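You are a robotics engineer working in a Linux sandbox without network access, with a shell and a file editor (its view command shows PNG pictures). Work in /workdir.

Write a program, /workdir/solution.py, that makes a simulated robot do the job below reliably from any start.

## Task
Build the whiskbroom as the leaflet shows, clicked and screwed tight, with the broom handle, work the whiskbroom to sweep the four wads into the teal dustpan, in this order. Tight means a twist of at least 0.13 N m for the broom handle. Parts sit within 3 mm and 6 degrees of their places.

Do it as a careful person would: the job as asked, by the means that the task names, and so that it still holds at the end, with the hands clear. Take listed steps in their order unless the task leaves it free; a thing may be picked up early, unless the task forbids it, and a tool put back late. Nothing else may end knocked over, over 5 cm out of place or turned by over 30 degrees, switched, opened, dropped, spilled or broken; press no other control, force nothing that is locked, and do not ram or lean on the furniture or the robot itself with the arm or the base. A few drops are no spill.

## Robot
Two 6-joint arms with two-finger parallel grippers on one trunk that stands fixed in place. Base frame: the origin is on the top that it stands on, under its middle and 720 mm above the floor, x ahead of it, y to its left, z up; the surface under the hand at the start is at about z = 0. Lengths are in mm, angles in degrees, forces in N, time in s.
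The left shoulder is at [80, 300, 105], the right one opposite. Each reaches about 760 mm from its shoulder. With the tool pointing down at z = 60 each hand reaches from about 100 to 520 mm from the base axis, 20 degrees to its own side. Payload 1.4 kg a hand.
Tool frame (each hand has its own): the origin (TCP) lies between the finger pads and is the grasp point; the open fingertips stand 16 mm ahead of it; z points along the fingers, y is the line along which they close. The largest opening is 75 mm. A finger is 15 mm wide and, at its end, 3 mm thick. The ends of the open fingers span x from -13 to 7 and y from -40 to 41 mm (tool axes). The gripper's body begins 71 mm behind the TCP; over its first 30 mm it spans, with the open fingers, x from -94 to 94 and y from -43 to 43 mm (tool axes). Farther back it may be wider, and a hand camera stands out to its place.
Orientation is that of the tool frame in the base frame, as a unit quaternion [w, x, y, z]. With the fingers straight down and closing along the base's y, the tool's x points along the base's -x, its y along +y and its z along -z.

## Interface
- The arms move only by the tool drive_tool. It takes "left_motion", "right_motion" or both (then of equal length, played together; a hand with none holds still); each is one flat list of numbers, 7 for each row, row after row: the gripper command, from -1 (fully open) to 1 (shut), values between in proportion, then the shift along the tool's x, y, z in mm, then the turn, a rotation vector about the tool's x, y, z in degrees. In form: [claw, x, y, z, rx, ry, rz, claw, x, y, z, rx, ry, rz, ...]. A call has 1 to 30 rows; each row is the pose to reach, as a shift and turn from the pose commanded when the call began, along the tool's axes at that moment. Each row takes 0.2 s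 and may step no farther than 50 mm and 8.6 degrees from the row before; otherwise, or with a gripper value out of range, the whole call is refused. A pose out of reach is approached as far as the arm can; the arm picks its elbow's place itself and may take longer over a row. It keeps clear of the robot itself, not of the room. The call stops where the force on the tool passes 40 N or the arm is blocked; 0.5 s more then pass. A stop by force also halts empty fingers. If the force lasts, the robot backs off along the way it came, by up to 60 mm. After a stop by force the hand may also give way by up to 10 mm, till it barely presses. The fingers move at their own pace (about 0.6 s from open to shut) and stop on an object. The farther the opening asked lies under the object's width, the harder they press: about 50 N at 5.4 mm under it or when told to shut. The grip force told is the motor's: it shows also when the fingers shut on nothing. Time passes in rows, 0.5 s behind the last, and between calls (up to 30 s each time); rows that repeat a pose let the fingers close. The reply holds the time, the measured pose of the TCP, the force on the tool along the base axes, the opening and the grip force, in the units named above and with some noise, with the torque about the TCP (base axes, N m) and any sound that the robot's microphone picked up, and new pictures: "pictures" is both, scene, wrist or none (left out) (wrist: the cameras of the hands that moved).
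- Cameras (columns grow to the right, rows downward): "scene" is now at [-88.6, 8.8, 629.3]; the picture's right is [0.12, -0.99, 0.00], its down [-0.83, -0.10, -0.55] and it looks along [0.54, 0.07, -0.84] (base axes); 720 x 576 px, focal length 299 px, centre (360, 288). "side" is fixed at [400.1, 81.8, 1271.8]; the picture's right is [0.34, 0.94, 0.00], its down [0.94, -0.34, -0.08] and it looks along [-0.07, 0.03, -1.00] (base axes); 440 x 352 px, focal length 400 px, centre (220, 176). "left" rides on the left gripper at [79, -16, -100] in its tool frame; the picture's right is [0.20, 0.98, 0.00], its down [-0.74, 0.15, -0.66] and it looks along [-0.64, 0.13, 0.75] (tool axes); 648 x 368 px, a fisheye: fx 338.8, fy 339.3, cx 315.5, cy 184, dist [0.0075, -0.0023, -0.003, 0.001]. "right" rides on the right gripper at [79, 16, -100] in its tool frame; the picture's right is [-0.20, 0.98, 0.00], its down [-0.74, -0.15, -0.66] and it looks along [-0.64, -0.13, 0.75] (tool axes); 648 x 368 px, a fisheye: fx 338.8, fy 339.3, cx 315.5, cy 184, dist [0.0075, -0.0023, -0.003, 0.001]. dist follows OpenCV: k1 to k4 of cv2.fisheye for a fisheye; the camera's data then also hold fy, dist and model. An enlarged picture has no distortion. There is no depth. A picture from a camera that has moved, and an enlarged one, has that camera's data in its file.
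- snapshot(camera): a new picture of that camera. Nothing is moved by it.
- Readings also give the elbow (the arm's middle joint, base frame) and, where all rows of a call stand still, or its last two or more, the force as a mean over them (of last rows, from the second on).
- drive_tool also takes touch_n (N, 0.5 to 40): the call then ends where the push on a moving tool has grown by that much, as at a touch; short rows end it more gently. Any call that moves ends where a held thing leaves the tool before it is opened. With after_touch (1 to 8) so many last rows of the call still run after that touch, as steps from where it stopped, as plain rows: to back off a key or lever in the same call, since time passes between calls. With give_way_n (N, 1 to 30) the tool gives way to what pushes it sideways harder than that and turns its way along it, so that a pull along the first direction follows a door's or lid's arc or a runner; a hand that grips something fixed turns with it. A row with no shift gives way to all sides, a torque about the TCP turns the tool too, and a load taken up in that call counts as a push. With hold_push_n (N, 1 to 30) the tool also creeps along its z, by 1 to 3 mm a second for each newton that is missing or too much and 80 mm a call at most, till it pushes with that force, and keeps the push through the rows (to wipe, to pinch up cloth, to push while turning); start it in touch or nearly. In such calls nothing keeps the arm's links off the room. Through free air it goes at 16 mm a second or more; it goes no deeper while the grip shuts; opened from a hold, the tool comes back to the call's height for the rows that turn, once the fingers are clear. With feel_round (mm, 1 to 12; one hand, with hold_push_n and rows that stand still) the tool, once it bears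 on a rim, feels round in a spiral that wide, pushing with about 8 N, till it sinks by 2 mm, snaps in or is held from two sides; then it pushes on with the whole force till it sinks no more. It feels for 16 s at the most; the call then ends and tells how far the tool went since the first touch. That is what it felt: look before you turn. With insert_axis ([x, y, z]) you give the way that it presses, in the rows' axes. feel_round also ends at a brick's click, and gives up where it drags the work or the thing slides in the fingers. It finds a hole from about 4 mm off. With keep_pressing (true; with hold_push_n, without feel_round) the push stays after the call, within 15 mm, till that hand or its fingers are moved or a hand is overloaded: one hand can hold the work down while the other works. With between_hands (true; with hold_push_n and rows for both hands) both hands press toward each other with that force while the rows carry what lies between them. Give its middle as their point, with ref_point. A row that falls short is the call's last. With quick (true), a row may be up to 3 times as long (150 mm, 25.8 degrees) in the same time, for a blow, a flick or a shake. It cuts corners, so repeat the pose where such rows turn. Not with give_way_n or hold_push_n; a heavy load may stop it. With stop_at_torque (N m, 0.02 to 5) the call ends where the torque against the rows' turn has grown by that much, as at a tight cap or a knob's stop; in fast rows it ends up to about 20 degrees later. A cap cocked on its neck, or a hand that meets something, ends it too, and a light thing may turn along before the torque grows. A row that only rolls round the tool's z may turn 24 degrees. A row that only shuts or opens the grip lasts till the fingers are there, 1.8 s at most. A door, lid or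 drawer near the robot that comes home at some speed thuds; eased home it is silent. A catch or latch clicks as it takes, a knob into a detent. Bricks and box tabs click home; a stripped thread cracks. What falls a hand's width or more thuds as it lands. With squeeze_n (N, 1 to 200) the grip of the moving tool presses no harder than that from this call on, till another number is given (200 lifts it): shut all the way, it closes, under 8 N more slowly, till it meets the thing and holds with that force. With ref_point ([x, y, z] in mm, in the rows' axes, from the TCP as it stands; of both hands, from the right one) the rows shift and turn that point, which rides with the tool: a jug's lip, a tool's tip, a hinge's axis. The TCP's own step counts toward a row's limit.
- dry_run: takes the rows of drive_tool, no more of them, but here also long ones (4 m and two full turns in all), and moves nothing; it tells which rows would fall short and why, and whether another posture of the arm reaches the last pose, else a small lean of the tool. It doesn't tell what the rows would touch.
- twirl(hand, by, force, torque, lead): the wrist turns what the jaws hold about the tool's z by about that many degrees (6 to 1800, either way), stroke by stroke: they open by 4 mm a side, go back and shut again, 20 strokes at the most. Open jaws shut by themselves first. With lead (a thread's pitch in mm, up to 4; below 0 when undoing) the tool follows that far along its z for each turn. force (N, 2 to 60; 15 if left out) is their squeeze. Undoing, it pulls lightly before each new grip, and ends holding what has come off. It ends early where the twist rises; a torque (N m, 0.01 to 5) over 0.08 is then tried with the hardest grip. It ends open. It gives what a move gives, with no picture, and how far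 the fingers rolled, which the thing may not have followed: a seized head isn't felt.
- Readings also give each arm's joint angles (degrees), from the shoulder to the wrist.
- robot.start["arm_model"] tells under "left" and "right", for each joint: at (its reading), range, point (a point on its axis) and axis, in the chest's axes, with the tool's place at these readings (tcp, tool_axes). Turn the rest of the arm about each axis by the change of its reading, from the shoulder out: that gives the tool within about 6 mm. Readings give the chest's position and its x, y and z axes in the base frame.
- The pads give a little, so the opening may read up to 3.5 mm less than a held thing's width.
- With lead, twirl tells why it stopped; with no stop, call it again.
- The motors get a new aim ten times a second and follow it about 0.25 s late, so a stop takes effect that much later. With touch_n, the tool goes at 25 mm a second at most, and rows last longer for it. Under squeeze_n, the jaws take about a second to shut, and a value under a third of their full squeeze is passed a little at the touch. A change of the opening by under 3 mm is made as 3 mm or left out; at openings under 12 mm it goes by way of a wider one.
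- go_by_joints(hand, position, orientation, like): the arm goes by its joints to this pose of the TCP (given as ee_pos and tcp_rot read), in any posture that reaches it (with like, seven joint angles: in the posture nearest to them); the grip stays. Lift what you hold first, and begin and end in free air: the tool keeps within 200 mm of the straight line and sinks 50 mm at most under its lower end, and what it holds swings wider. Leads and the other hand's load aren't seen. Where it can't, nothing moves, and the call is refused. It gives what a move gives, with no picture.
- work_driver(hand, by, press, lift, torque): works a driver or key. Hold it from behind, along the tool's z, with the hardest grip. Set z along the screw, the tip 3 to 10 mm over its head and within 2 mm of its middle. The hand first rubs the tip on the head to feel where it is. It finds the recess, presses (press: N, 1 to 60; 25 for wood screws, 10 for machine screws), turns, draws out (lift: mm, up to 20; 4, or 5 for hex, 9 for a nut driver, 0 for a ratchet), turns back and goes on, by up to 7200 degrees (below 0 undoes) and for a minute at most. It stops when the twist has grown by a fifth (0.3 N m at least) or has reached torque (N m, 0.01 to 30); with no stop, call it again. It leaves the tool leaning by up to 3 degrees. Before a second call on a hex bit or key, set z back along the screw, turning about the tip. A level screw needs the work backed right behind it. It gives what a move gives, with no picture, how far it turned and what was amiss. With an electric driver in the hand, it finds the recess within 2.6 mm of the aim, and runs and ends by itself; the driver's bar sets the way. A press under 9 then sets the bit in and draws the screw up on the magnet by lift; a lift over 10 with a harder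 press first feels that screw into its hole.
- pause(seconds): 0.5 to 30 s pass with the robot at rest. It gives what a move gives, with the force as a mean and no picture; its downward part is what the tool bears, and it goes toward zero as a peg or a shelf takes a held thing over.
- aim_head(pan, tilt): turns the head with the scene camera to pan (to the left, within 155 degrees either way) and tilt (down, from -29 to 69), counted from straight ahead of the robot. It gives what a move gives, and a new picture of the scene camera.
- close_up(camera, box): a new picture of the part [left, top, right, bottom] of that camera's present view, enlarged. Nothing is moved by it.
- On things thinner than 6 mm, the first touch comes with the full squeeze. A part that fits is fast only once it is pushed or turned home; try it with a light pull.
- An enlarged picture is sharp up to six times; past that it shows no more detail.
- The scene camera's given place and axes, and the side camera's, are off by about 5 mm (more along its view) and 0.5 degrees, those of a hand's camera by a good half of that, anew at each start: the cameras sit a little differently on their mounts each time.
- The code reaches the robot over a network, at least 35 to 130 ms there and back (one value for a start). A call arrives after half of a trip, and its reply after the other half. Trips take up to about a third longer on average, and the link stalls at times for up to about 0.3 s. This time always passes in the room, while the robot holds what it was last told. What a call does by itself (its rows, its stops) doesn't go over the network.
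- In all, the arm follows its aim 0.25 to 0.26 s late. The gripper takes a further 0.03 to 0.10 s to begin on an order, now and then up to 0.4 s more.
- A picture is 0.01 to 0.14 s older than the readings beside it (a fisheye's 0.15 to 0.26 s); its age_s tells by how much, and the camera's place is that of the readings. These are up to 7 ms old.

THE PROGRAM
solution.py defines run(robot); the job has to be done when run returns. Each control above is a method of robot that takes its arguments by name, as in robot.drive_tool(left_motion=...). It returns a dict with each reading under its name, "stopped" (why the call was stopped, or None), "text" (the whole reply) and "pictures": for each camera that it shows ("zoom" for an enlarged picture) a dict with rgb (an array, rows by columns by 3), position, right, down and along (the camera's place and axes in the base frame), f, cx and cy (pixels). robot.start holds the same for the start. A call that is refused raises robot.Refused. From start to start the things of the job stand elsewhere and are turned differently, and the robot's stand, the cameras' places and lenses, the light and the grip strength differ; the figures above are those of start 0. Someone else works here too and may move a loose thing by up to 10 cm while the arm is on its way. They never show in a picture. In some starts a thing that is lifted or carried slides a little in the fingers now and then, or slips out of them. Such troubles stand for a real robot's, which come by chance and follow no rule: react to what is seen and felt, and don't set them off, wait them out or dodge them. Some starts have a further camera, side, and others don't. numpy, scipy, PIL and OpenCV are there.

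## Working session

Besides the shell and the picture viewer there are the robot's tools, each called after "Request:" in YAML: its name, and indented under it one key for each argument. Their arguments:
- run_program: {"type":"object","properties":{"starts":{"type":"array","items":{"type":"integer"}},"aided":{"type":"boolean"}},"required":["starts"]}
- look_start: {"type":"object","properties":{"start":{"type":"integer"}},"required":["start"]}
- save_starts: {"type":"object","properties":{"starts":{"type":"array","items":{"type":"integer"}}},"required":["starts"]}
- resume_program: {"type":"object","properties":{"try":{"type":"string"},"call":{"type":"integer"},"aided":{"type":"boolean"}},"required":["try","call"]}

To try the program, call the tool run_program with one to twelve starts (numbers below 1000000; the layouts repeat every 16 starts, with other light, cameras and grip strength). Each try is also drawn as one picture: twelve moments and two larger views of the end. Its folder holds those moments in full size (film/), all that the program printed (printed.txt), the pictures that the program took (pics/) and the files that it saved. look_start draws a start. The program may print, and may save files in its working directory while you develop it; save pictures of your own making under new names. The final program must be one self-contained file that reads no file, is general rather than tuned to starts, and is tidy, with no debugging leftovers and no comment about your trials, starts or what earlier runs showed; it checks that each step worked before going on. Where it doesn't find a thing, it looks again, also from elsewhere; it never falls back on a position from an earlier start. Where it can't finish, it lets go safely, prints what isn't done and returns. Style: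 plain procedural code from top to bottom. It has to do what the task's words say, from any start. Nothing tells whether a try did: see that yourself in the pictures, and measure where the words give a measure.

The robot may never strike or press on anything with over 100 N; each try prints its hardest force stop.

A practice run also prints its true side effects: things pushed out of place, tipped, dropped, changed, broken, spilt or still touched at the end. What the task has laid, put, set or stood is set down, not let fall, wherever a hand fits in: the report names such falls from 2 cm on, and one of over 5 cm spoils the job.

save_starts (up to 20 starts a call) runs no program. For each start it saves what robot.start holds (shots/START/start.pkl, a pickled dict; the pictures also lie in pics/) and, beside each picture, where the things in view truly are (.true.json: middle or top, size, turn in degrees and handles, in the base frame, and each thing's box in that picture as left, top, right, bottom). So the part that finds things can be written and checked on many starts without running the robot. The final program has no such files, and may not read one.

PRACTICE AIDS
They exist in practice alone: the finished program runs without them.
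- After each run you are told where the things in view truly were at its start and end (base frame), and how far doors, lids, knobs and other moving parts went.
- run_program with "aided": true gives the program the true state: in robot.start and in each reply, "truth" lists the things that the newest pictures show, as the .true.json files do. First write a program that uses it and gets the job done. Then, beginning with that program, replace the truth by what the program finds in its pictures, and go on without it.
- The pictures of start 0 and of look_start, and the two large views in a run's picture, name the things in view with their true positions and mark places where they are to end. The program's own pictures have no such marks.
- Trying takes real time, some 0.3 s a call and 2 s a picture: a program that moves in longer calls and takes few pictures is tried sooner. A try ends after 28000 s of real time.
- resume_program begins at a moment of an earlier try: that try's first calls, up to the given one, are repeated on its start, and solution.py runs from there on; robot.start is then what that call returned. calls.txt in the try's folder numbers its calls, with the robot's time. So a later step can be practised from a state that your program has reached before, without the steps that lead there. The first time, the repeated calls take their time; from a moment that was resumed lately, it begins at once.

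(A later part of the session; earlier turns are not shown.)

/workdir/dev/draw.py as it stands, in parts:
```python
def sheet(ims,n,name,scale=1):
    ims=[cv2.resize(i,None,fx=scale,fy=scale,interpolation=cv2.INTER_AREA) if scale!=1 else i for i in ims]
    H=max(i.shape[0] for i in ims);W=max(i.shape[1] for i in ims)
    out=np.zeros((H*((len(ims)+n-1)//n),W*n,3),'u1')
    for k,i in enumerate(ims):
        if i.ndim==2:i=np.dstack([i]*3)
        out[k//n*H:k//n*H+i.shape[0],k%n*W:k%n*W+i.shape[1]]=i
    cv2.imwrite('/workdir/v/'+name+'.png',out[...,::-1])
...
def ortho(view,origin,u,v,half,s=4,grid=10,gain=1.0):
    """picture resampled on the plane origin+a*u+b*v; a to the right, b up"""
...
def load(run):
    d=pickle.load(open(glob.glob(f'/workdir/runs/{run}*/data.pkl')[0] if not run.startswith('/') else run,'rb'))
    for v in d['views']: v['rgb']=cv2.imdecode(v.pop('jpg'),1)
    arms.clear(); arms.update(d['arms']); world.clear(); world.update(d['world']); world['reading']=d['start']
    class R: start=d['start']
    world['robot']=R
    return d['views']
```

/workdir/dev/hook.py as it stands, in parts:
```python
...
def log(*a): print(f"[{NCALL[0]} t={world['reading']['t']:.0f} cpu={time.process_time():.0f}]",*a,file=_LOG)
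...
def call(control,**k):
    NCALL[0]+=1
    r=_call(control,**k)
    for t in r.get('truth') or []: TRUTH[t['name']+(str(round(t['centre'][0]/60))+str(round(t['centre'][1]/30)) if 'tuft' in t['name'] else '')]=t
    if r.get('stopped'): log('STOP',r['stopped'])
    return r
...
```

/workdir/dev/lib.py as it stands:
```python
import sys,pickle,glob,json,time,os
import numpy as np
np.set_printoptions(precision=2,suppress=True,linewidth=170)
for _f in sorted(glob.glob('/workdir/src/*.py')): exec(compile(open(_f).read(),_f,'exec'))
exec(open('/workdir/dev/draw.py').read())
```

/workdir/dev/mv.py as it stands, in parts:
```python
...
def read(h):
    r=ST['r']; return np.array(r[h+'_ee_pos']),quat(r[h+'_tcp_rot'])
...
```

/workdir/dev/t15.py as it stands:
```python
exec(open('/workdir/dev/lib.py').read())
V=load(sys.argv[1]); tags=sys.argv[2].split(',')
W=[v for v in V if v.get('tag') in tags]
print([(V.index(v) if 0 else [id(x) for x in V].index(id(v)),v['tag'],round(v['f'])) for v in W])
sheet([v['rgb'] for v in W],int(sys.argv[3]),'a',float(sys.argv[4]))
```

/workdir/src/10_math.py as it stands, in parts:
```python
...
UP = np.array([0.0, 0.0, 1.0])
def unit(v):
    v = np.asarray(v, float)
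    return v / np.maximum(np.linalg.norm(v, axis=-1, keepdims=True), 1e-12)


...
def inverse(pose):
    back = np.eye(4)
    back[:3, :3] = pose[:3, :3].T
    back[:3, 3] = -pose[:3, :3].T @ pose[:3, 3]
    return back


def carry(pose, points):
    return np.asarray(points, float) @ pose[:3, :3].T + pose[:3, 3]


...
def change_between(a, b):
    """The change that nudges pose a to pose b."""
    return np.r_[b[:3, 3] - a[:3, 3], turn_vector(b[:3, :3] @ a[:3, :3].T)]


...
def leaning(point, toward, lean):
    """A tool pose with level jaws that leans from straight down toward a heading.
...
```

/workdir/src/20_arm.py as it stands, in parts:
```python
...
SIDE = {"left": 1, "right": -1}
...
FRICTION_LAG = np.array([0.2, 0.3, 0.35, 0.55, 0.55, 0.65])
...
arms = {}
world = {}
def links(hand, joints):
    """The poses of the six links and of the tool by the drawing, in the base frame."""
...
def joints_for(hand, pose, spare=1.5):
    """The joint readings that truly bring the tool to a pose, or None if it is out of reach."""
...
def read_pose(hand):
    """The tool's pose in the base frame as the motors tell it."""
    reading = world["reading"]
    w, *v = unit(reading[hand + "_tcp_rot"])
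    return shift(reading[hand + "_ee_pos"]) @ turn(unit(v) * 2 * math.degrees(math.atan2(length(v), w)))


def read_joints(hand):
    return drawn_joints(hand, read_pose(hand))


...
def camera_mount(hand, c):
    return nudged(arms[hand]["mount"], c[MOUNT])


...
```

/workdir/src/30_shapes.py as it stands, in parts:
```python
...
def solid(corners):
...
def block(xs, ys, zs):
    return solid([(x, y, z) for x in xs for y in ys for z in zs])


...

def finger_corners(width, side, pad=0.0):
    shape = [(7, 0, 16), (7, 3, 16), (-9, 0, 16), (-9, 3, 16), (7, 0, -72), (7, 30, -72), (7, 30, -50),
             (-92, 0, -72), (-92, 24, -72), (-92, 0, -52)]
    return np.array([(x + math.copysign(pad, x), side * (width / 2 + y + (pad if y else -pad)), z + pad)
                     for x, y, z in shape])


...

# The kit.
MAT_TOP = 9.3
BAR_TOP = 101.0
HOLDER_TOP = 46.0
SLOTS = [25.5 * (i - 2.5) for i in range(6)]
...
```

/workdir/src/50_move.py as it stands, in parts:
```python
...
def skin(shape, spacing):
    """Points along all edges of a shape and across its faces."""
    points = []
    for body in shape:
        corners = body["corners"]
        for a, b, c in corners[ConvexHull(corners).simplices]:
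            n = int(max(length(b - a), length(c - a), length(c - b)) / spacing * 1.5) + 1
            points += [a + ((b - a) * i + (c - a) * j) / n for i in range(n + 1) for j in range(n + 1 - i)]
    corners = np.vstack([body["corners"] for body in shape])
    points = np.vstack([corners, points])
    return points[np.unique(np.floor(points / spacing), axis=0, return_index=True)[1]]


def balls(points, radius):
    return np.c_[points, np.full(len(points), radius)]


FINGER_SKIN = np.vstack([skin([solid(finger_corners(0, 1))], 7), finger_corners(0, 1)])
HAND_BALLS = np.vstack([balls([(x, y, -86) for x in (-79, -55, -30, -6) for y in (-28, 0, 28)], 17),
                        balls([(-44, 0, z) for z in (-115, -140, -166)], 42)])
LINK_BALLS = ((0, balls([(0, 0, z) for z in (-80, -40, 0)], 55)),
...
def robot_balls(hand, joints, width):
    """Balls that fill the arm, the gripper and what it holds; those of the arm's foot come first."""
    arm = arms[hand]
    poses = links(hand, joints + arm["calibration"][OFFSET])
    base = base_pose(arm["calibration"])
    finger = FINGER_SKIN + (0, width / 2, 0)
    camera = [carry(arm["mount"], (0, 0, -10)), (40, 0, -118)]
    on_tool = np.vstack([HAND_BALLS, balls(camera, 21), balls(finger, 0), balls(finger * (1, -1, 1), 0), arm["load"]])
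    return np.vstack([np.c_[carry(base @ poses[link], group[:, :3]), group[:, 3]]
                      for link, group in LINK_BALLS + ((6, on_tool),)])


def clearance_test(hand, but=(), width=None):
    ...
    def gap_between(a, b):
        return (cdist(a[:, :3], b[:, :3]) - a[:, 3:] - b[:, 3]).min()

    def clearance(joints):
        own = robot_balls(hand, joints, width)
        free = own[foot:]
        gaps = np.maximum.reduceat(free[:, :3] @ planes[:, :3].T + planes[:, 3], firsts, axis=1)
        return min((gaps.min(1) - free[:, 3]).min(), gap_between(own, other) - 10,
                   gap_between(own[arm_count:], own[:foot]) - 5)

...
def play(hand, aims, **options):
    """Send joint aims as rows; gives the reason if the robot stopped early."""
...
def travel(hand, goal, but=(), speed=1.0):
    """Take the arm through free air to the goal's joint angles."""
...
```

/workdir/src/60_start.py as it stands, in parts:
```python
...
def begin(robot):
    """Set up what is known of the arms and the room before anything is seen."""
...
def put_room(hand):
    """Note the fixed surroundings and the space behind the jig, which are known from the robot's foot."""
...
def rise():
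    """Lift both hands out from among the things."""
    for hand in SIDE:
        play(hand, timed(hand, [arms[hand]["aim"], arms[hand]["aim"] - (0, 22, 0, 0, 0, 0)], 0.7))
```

View /workdir/v/a.png

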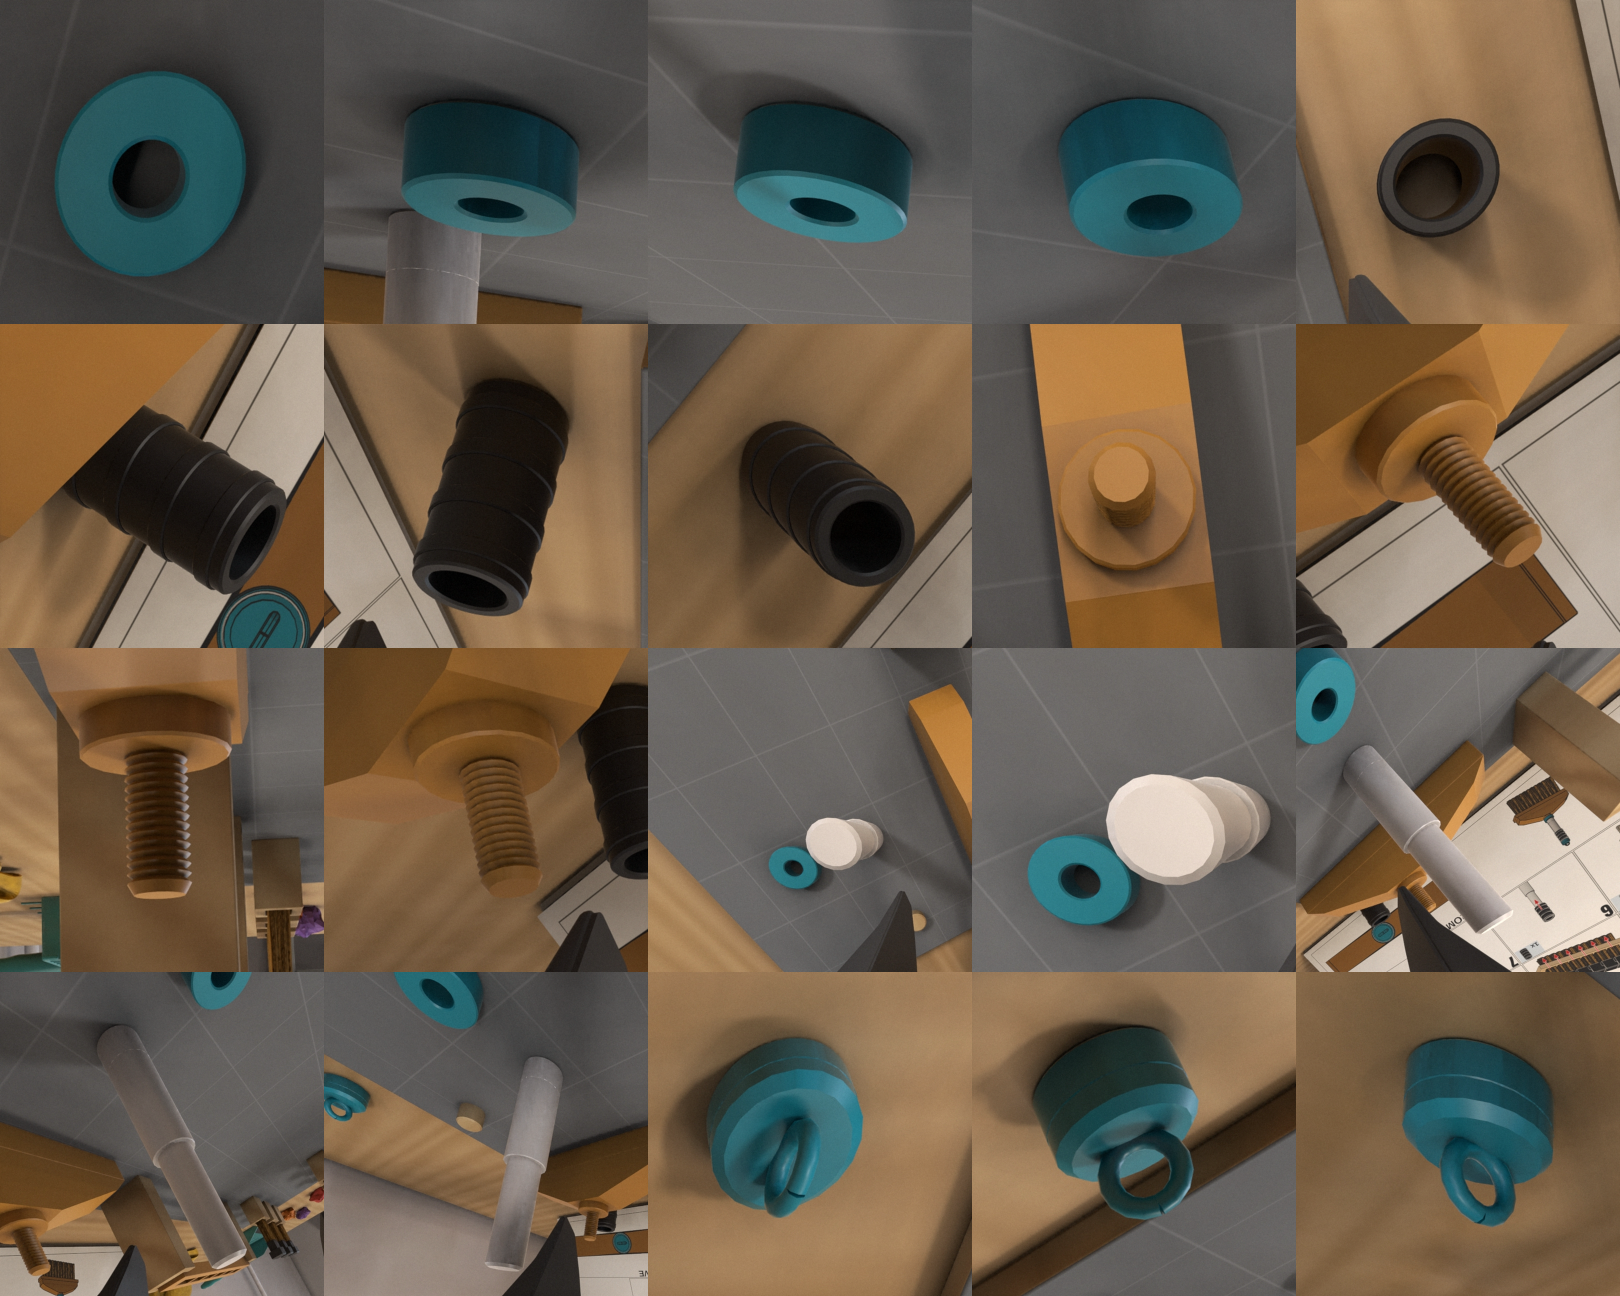

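```bash
cd /workdir; cat > dev/t16.py <<'E'
exec(open('/workdir/dev/lib.py').read())
V=load('009_start1')
def side(v,p,half,s,grid=5,gain=1.3):
    d=np.array(p)-v['camera'][:3,3]; u=unit(np.cross(d,UP)); return ortho(v,p,u,UP,half,s,grid,gain)
for i in (12,20,28,40,49): print(V[i]['tag'],V[i]['target'])
T=lambda i,z:np.r_[V[i]['target'][:2],z]
ims=[ortho(V[12],T(12,21.3),(0,-1,0),(1,0,0),20,10,5,1.3),side(V[14],T(12,19.3),20,10),ortho(V[20],T(20,47),(0,-1,0),(1,0,0),20,10,5,1.8),side(V[24],T(20,25),(20,30),6.66,5,1.8),
side(V[35],T(28,69.3),20,10),side(V[32],T(28,69.3),20,10),side(V[51],T(49,15),20,10),side(V[53],T(49,15),20,10)]
sheet(ims,4,'a')
ims=[side(V[43],T(40,69.3),(20,70),6),side(V[45],T(40,69.3),(20,70),6),ortho(V[31],T(28,49.3)-(15,0,0),(0,-1,0),UP,(90,70),6,10)]
cv2.imwrite('/workdir/v/b.png',np.hstack(ims)[...,::-1])
E
python3 dev/t16.py
```

```text
broom collar [-149.29 -187.42   15.  ]
grip sleeve [  61.38 -265.11   24.  ]
broom shoulder [ -14.72 -212.78   47.  ]
broom handle [ -95.32 -189.37   67.  ]
hanging cap [-144.97 -340.52   13.  ]
```

View /workdir/v/a.png

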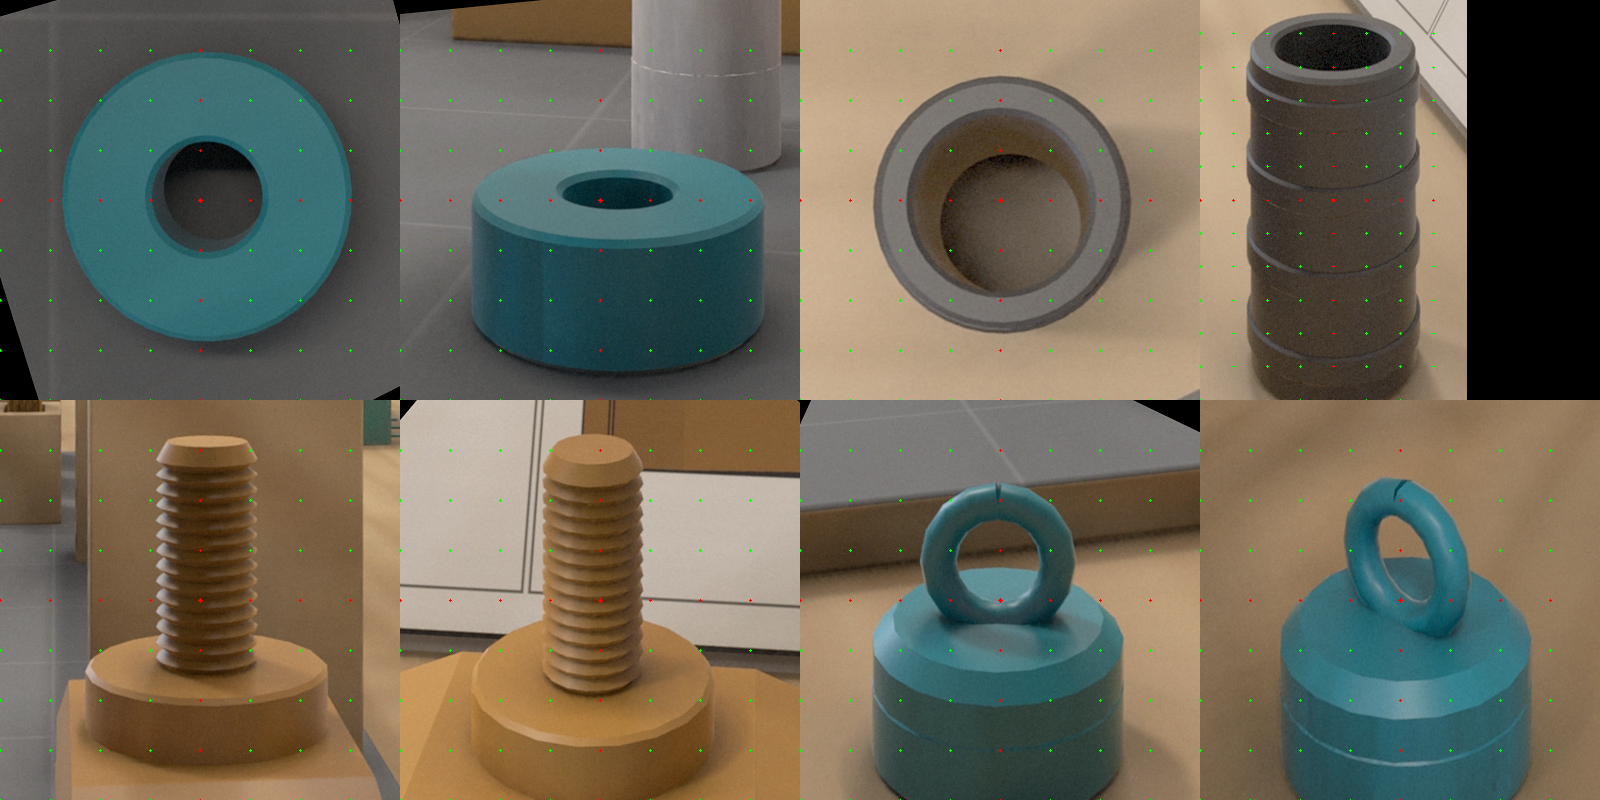

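View /workdir/v/b.png

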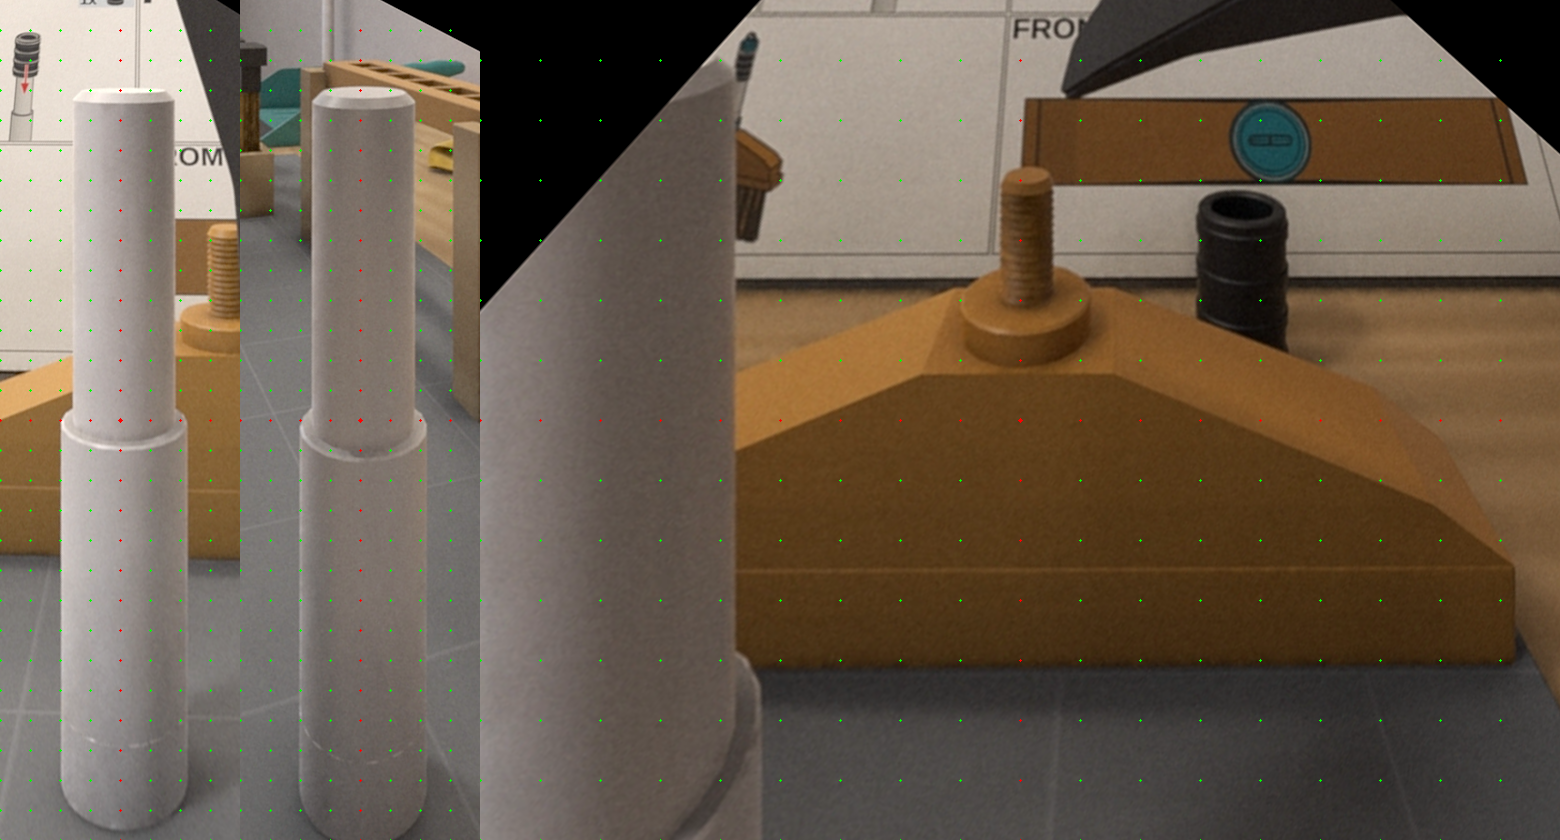

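```bash
cd /workdir; python3 dev/t15.py 009_start1 "tuft,bar,gripper,fingers" 5 0.5; cp v/a.png v/b.png; python3 dev/t15.py 009_start3 "broom shoulder,hanging cap" 4 0.55
```

```text
[(55, 'tuft', 696), (57, 'tuft', 787), (59, 'tuft', 722), (61, 'bar', 466), (63, 'bar', 326), (65, 'bar', 318), (67, 'gripper', 515), (68, 'gripper', 416), (69, 'gripper', 515), (70, 'gripper', 502), (71, 'gripper', 341), (72, 'gripper', 494), (73, 'fingers', 623), (74, 'fingers', 623), (75, 'fingers', 623)]
[(28, 'broom shoulder', 589), (30, 'broom shoulder', 547), (32, 'broom shoulder', 522), (34, 'broom shoulder', 660), (45, 'hanging cap', 1589), (47, 'hanging cap', 1660), (49, 'hanging cap', 1446), (51, 'hanging cap', 1516)]
```

View /workdir/v/b.png

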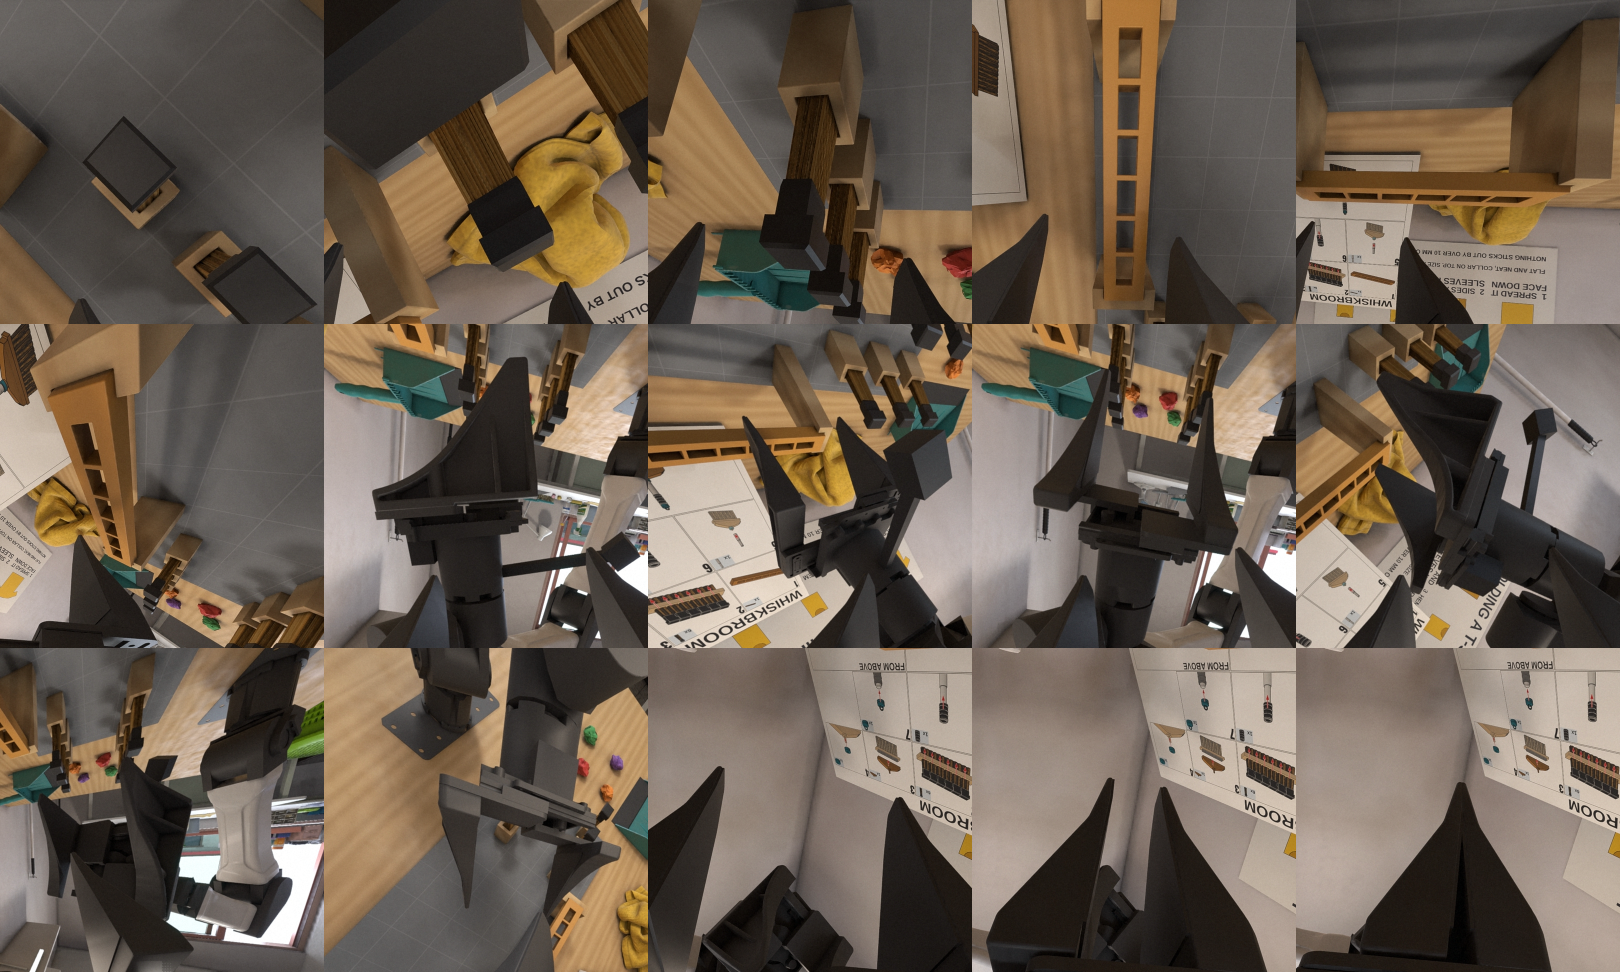

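View /workdir/v/a.png

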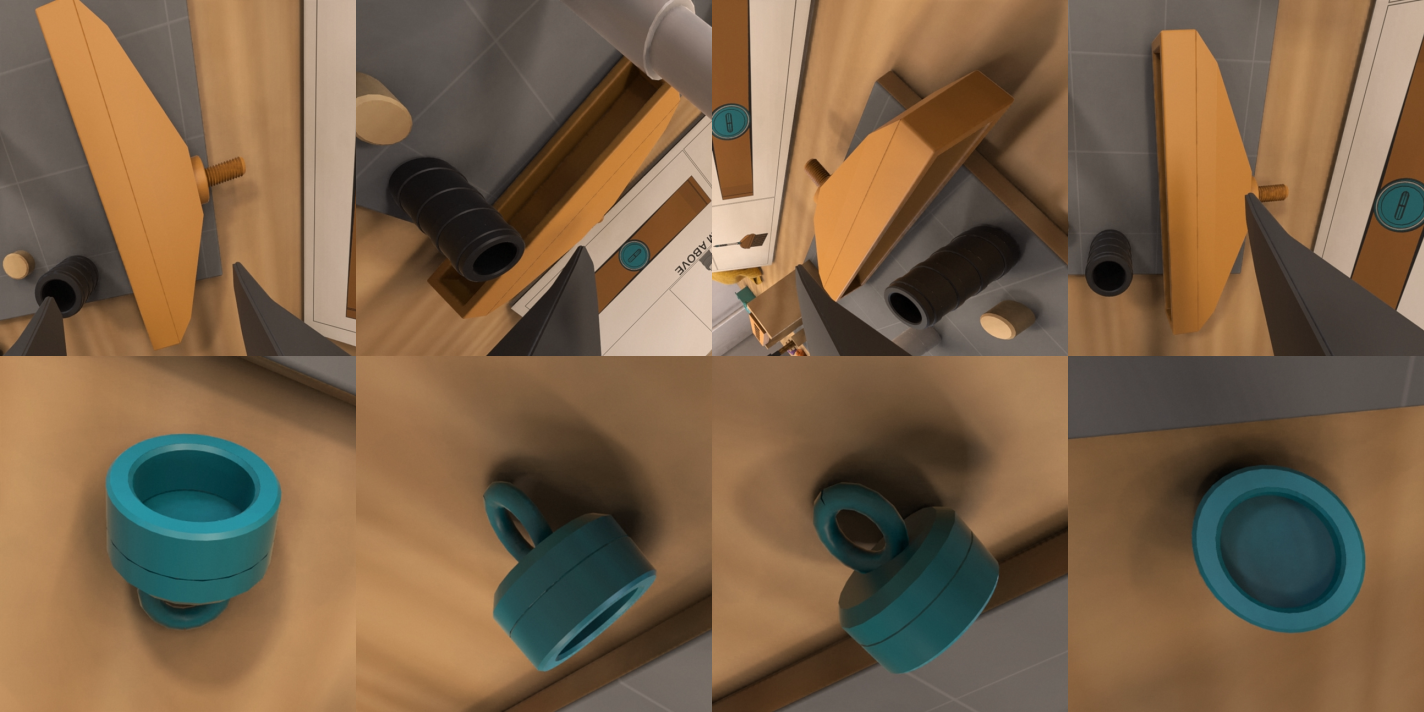

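```bash
cd /workdir; cat > dev/t16.py <<'E'
exec(open('/workdir/dev/lib.py').read())
V=load('009_start1')
for i in range(67,73): print(i,carry(inverse(V[i]['other']),V[i]['camera'][:3,3]))
def g(i,o,u,half,s=4):
    T=V[i]['other']; return ortho(V[i],carry(T,o),T[:3,:3]@u,T[:3,2],half,s,10,2.0)
ims=[g(67,(0,40*np.sign(carry(inverse(V[67]['other']),V[67]['camera'][:3,3])[1]),-70),(1,0,0),(110,100),3.6),g(69,(-5,0,-70),(0,1,0),(110,100),3.6)]
sheet(ims,2,'a')
ims=[ortho(V[55],(-40,155,106.3),(0,-1,0),(1,0,0),(20,55),7,5,2),ortho(V[57],(-46,155,60),(0,-1,0),UP,(20,55),7,5,2),ortho(V[59],(-40,144,60),(1,0,0),UP,(20,55),7,5,2),ortho(V[63],(-15,60,70),(0,-1,0),UP,(50,55),7,5,1.5)]
cv2.imwrite('/workdir/v/b.png',np.hstack(ims)[...,::-1])
E
python3 dev/t16.py
```

```text
67 [ -27.89 -231.46  -65.67]
68 [ 146.16 -110.24 -157.79]
69 [-249.18    3.57  -10.68]
70 [-176.73 -164.09  -48.81]
71 [-93.08 -95.99 123.79]
72 [-271.39  -52.91  -21.42]
```

View /workdir/v/a.png

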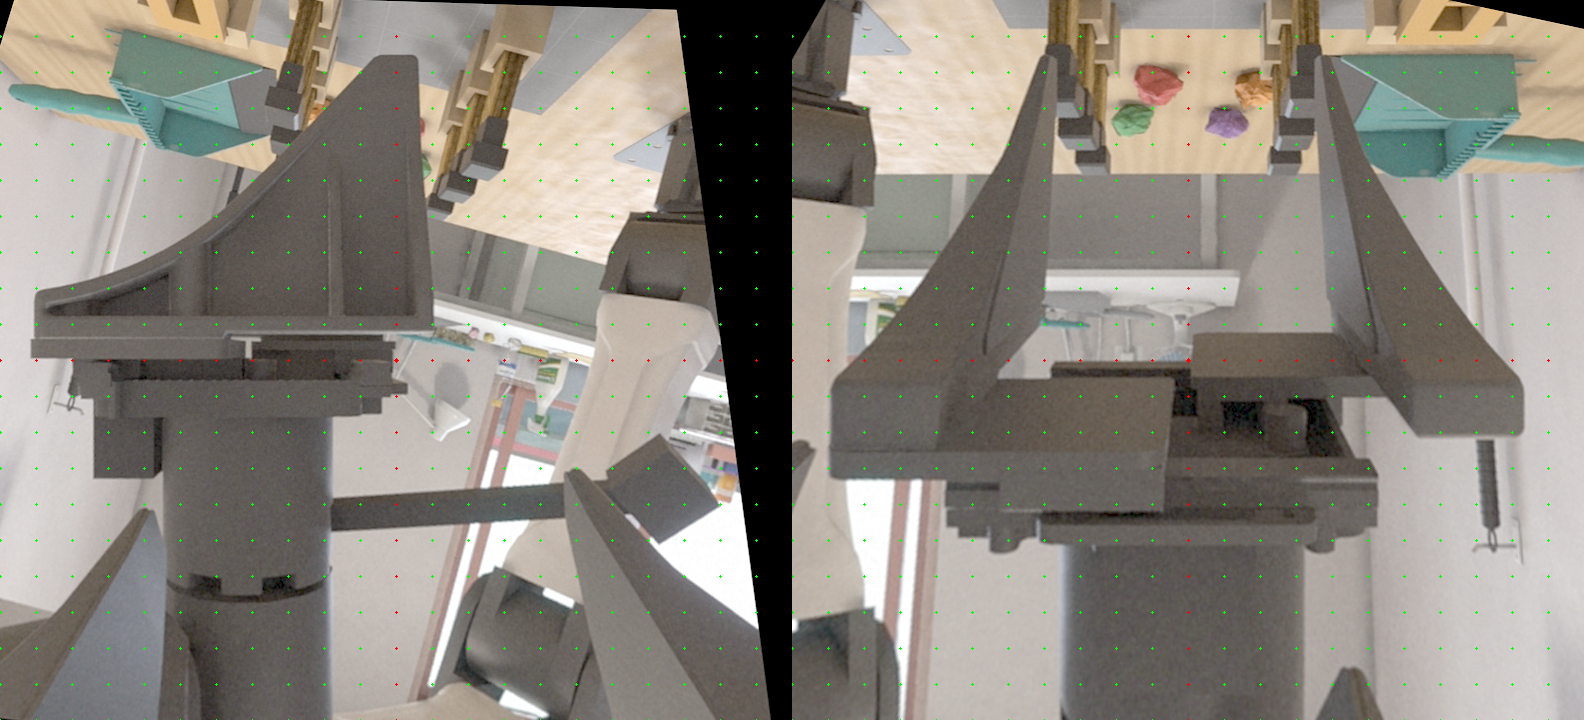

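View /workdir/v/b.png

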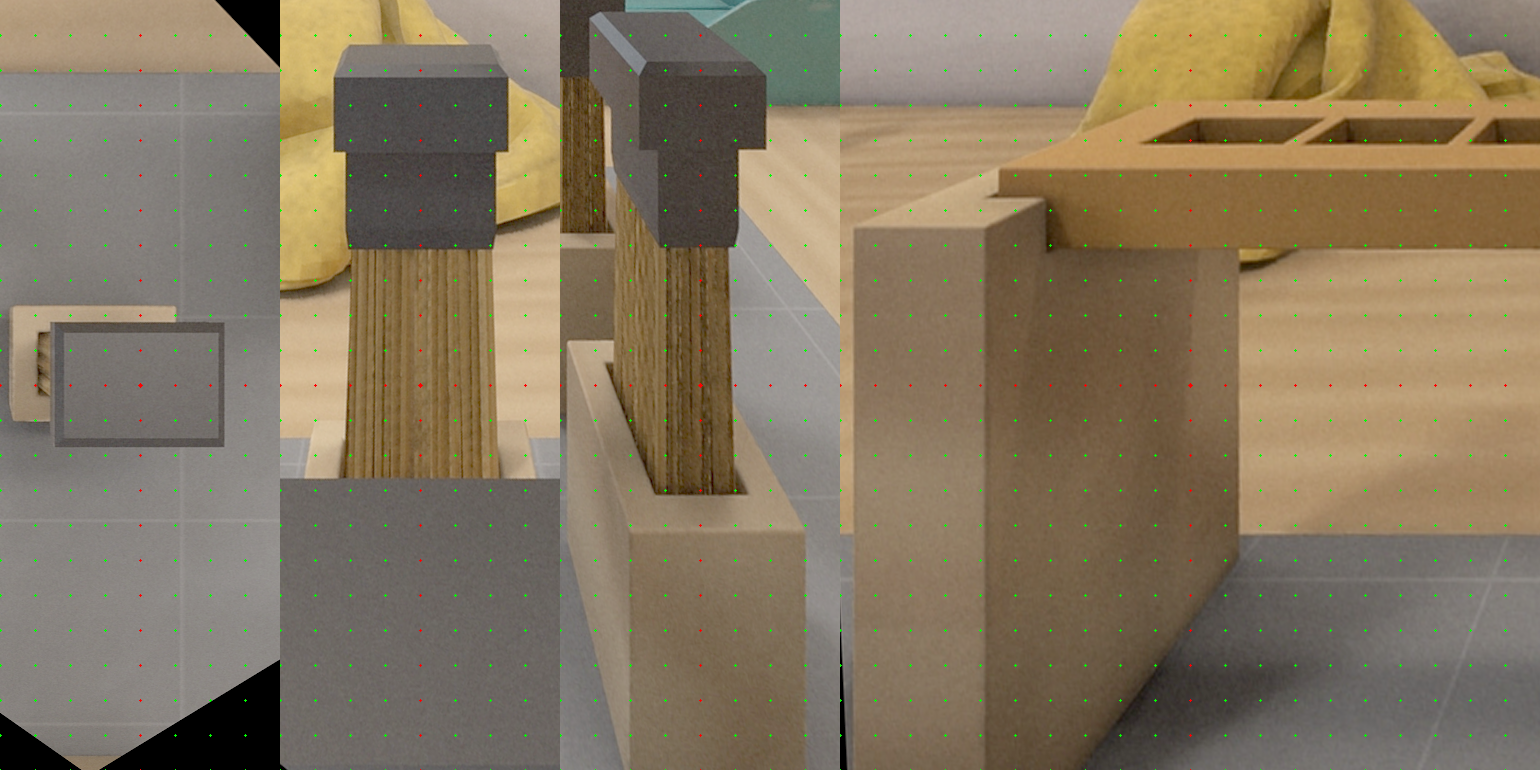

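```bash
cd /workdir; python3 - <<'E'
p='/workdir/src/30_shapes.py'; s=open(p).read()
a=s.index("def finger_corners"); b=s.index("# The kit.")
s=s[:a]+'''def finger_shape(width, side, pad=0.0):
    """One finger in the tool's frame: a plate that is given by x, thickness and z of its corners."""
    pieces = (((6.5, 3, 15.5), (-6.5, 3, 15.5), (-55, 18, -38), (-55, 25, -69), (9.5, 25, -69), (8, 14, -30)),
              ((-55, 18, -38), (-94, 24, -51), (-94, 25, -69), (-55, 25, -69)))
    return [solid([(x + math.copysign(pad, x), side * (width / 2 + y), z + pad)
                   for x, thick, z in piece for y in (-pad, thick + pad)]) for piece in pieces]


def gripper_shape(width, pad=1.5):
    return [block((-96, 9), (-46, 46), (-200, -60))] + finger_shape(width, 1, pad) + finger_shape(width, -1, pad)


'''+s[b:]
s=s.replace("HOLDER_TOP = 46.0","HOLDER_TOP = 41.3")
open(p,'w').write(s)
p='/workdir/src/50_move.py'; s=open(p).read()
s=s.replace("FINGER_SKIN = np.vstack([skin([solid(finger_corners(0, 1))], 7), finger_corners(0, 1)])","FINGER_SKIN = skin(finger_shape(0, 1), 9)")
s=s.replace('''balls([(x, y, -86) for x in (-79, -55, -30, -6) for y in (-28, 0, 28)], 17),
                        balls([(-44, 0, z) for z in (-115, -140, -166)], 42)])''','''balls([(x, y, -77) for x in (-79, -55, -30, -8) for y in (-32, -11, 11, 32)], 14),
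                        balls([(-72, 0, -95)], 22), balls([(-44, 0, z) for z in (-105, -125, -145, -170)], 32)])''')
s=s.replace('''    camera = [carry(arm["mount"], (0, 0, -10)), (40, 0, -118)]
    on_tool = np.vstack([HAND_BALLS, balls(camera, 21), balls(finger, 0), balls(finger * (1, -1, 1), 0), arm["load"]])''','''    camera = carry(camera_mount(hand, arm["calibration"]), (0, 0, -10))
    on_tool = np.vstack([balls([camera], 21), balls(np.linspace(camera, (-44, 0, -113), 7)[1:5], 11), HAND_BALLS,
                         balls(finger, 0), balls(finger * (1, -1, 1), 0), arm["load"]])''')
s=s.replace('''                   gap_between(own[arm_count:], own[:foot]) - 5)''','''                   gap_between(own[arm_count:], own[:foot]) - 5,
                   gap_between(own[arm_count:arm_count + 1], own[foot:arm_count]) + 15)''')
s=s.replace('''    corners = np.vstack([body["corners"] for body in shape])
    points = np.vstack([corners, points])
    return points[np.unique(np.floor(points / spacing), axis=0, return_index=True)[1]]''','''    points = np.array(points)
    return np.vstack([body["corners"] for body in shape]
                     + [points[np.unique(np.floor(points / spacing), axis=0, return_index=True)[1]]])''')
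open(p,'w').write(s)
p='/workdir/dev/hook.py'; s=open(p).read()
s=s.replace("log('STOP',r['stopped'])","log('STOP',r['stopped'][:110],[read_joints(h).round() for h in SIDE if h+'_motion' in k])")
open(p,'w').write(s)
E
cat > dev/e4.py <<'E'
def experiment(robot):
    begin(robot); world['margin']=25
    put_room('left'); rise(); h='left'
    for pose in (leaning((-90,20,170),0,25),leaning((-30,60,220),0,45)):
        q=joints_for(h,pose); travel(h,q); log('arrive',q-read_joints(h))
        for i in range(3):
            call('pause',seconds=1); log('pause',q-read_joints(h))
        for j in range(6):
            out=[]
            for d in (.15,.3,.45,.6,.9,1.2,1.5,1.5,1.2,.9,.6,.3,0,-.3,-.6,-.9,0):
                a=q.copy(); a[j]+=d; play(h,[a,a]); out.append((read_joints(h)-q))
            out=np.array(out); log(j,out[:,j],'others',np.ptp(out,axis=0))
E
./mk e4; python3 -c "
exec(open('/workdir/dev/lib.py').read()); print(len(FINGER_SKIN))"
```

```text
198
```

Request:
run_program:
  starts: [1]

```text
start 1: the program ran to its end; ended at 231 s after 214 calls; force stops 0; side effects: none; picture: runs/010_start1/film.png
truly, at the start (base frame, mm): bristle bar middle [392.0, 36.0, 95.0], turned -89.0 degrees; broom collar middle [246.0, -154.0, 15.0], turned -104.0 degrees; grip sleeve middle [458.0, -228.0, 24.0], turned -178.0 degrees; bristle tuft middle [348.0, 311.0, 58.0], turned -89.0 degrees; bristle tuft middle [349.0, 251.0, 58.0], turned -89.0 degrees; bristle tuft middle [350.0, 191.0, 58.0], turned -89.0 degrees; bristle tuft middle [238.0, 309.0, 58.0], turned -89.0 degrees; bristle tuft middle [239.0, 249.0, 58.0], turned -89.0 degrees; bristle tuft middle [240.0, 189.0, 58.0], turned -89.0 degrees; broom shoulder middle [381.0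, -177.0, 47.0], turned -89.0 degrees; broom handle middle [300.0, -155.0, 67.0], turned -89.0 degrees; hanging cap middle [253.0, -307.0, 13.0], turned -16.0 degrees; teal dustpan middle [514.0, 498.0, 32.0], turned -180.0 degrees; orange tissue wad middle [340.0, 446.0, 13.0], turned 157.0 degrees; red tissue wad middle [263.0, 437.0, 13.0], turned 15.0 degrees; small yellow t-shirt middle [606.0, 229.0, 32.0], its own corners (two of the hem, then the upper outer ends) [[527.0, 225.0, 1.0], [599.0, 233.0, 1.0], [655.0, 131.0, 1.0], [551.0, 306.0, 1.0]], the middle of its top edge [690.0, 206.0, 5.0], 21% lying open
truly, at the end (base frame, mm): bristle bar middle [392.0, 36.0, 95.0], turned -89.0 degrees; broom collar middle [246.0, -154.0, 15.0], turned -104.0 degrees; grip sleeve middle [458.0, -228.0, 24.0], turned -178.0 degrees; bristle tuft middle [348.0, 311.0, 58.0], turned -89.0 degrees; bristle tuft middle [349.0, 251.0, 58.0], turned -89.0 degrees; bristle tuft middle [350.0, 191.0, 58.0], turned -89.0 degrees; bristle tuft middle [238.0, 309.0, 58.0], turned -89.0 degrees; bristle tuft middle [239.0, 249.0, 58.0], turned -89.0 degrees; bristle tuft middle [240.0, 189.0, 58.0], turned -89.0 degrees; broom shoulder middle [381.0, -177.0, 47.0], turned -89.0 degrees; broom handle middle [300.0, -155.0, 67.0], turned -89.0 degrees; hanging cap middle [253.0, -307.0, 13.0], turned -16.0 degrees; teal dustpan middle [514.0, 498.0, 32.0], turned -180.0 degrees; grey project board middle [302.0, 35.0, 49.0], turned -89.0 degrees; whiskbroom leaflet middle [595.0, -146.0, 133.0], turned -89.0 degrees; small yellow t-shirt middle [606.0, 229.0, 32.0], its own corners (two of the hem, then the upper outer ends) [[527.0, 225.0, 1.0], [599.0, 233.0, 1.0], [655.0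, 131.0, 1.0], [551.0, 306.0, 1.0]], the middle of its top edge [690.0, 206.0, 5.0], 21% lying open
```

```bash
cd /workdir; cut -c1-220 runs/010_start1/log.txt
```

```text
[3 t=6 cpu=0] arrive [-0.22  0.26 -0.09 -0.61  0.5   0.33]
[4 t=8 cpu=0] pause [-0.23  0.14  0.03 -0.72  0.4   0.2 ]
[5 t=9 cpu=0] pause [-0.22  0.13  0.02 -0.7   0.4   0.21]
[6 t=11 cpu=0] pause [-0.22  0.14 -0.01 -0.68  0.4   0.21]
[23 t=29 cpu=0] 0 [ 0.36  0.51  0.5   0.58  0.88  1.18  1.55  1.54  1.35  1.05  0.7   0.53  0.19 -0.1  -0.35 -0.8   0.  ] others [2.35 0.18 0.32 0.22 0.24 0.25]
[40 t=47 cpu=1] 1 [ 0.    0.12  0.13  0.27  1.07  1.05  1.49  1.5   1.4   1.25  1.1   0.85  0.28  0.26 -0.17 -0.58 -0.26] others [0.25 2.08 0.59 0.39 0.17 0.19]
[57 t=64 cpu=1] 2 [ 0.11  0.78  0.76  0.86  0.56  1.12  1.17  1.19  0.86  0.79  0.56 -0.01  0.   -0.6  -0.97 -1.21 -0.17] others [0.34 0.6  2.4  0.34 0.19 0.17]
[74 t=82 cpu=1] 3 [ 0.14  0.21  0.07  0.19  0.23  0.53  0.87  0.99  1.07  1.08  0.98  0.97  0.72  0.35  0.19 -0.17 -0.11] others [0.37 0.21 0.56 1.25 0.23 0.23]
[91 t=100 cpu=1] 4 [-0.17 -0.16 -0.17  0.02  0.06  0.38  0.81  0.84  0.83  0.85  0.8   0.82  0.86  0.07  0.09 -0.79 -0.6 ] others [0.3  0.28 0.69 0.32 1.65 0.18]
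[108 t=118 cpu=1] 5 [-0.14 -0.14 -0.18 -0.04 -0.03  0.41  0.45  0.45  0.45  0.45  0.45  0.41  0.06 -0.05 -0.22 -0.8  -0.85] others [0.16 0.12 0.21 0.18 0.28 1.31]
[109 t=120 cpu=1] arrive [ 0.14 -0.54  0.54 -0.86  0.74 -0.11]
[110 t=121 cpu=1] pause [ 0.09 -0.53  0.49 -0.8   0.56 -0.1 ]
[111 t=123 cpu=1] pause [ 0.09 -0.53  0.49 -0.8   0.56 -0.1 ]
[112 t=125 cpu=1] pause [ 0.1  -0.51  0.48 -0.8   0.57 -0.09]
[129 t=142 cpu=1] 0 [-0.    0.14  0.23  0.26  0.54  0.99  1.2   1.2   1.06  0.83  0.35  0.25 -0.13 -0.43 -0.76 -0.92 -0.23] others [2.11 0.4  0.5  0.64 0.28 0.38]
[146 t=160 cpu=1] 1 [ 0.13  0.24  0.37  0.37  0.88  0.96  1.31  1.33  1.25  1.08  1.13  0.88  0.4  -0.04 -0.14 -0.63 -0.36] others [0.24 1.96 0.64 0.28 0.25 0.27]
[163 t=178 cpu=1] 2 [ 0.18  0.51  0.4   0.36  0.53  1.28  1.28  1.31  1.07  1.08  0.48  0.27  0.06 -0.49 -0.59 -0.76 -0.22] others [0.26 0.37 2.07 0.3  0.15 0.18]
[180 t=196 cpu=1] 3 [ 0.14  0.33  0.31  0.15  0.22  0.5   0.87  0.86  0.98  0.94  0.87  0.83  0.77  0.27  0.23 -0.2  -0.47] others [0.3  0.2  0.53 1.45 0.18 0.14]
[197 t=214 cpu=1] 4 [-0.34 -0.38 -0.39 -0.24  0.34  0.27  0.33  0.33  0.47  0.35  0.43  0.27  0.28  0.11 -0.34 -0.65 -0.65] others [0.25 0.17 0.57 0.22 1.12 0.19]
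[214 t=231 cpu=1] 5 [-0.29 -0.16 -0.16 -0.09 -0.09  0.49  0.46  0.46  0.61  0.46  0.36  0.36 -0.03 -0.03 -0.58 -0.57 -0.42] others [0.15 0.13 0.41 0.18 0.27 1.19]
```

```bash
cd /workdir; cat > dev/e4.py <<'E'
def experiment(robot):
    begin(robot); world['margin']=25
    put_room('left'); rise(); h='left'
    poses=[leaning((-90,20,170),0,25),leaning((-30,60,220),0,45),leaning((-60,160,190),10,30),leaning((-20,-40,200),0,50)]
    def err(q): return change_between(read_pose(h),links(h,q)[-1])
    for name in 'ABCDE':
        for pose in poses:
            q=joints_for(h,pose); travel(h,q); out=[err(q)]
            for it in range(5):
                a=arms[h]['aim']; e=q-read_joints(h)
                if name=='A':
                    lead=np.sign(e)*np.maximum(np.sign(e)*(a-read_joints(h)),FRICTION_LAG*.6)
                    play(h,list(np.linspace(a,np.where(abs(e)>.05,q+lead,a),7)[1:]))
                if name=='B':
                    b=a+e*(it>0); play(h,[b+np.array([.5,.7,-1,1.5,1.5,1.5])*k*(-1)**i for i,k in enumerate(np.linspace(1,0,10))]+[b])
                if name=='C':
                    play(h,list(np.linspace(a,a+.8*e,4)[1:]))
                if name=='D':
                    b=a+e*(it>0); play(h,[b+np.array([.3,.5,-.7,1.2,1.2,1.2])*k*np.cos(i*np.pi/2) for i,k in enumerate(np.linspace(1,0.2,16))]+[b,b])
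                if name=='E':
                    b=a+e*(it>0); play(h,[b+np.array([1,-1.5,1.5,-2.5,2.5,2.5])*k for k in (.6,1,1,.8,.6,.45,.3,.2,.1,.04,0)])
                out.append(err(q))
            out=np.array(out); log(name,np.linalg.norm(out[:,:3],axis=1).round(1),np.linalg.norm(out[:,3:],axis=1).round(1),out[-1,:3],arms[h]['aim']-q)
E
./mk e4
```

```text
(no output)
```

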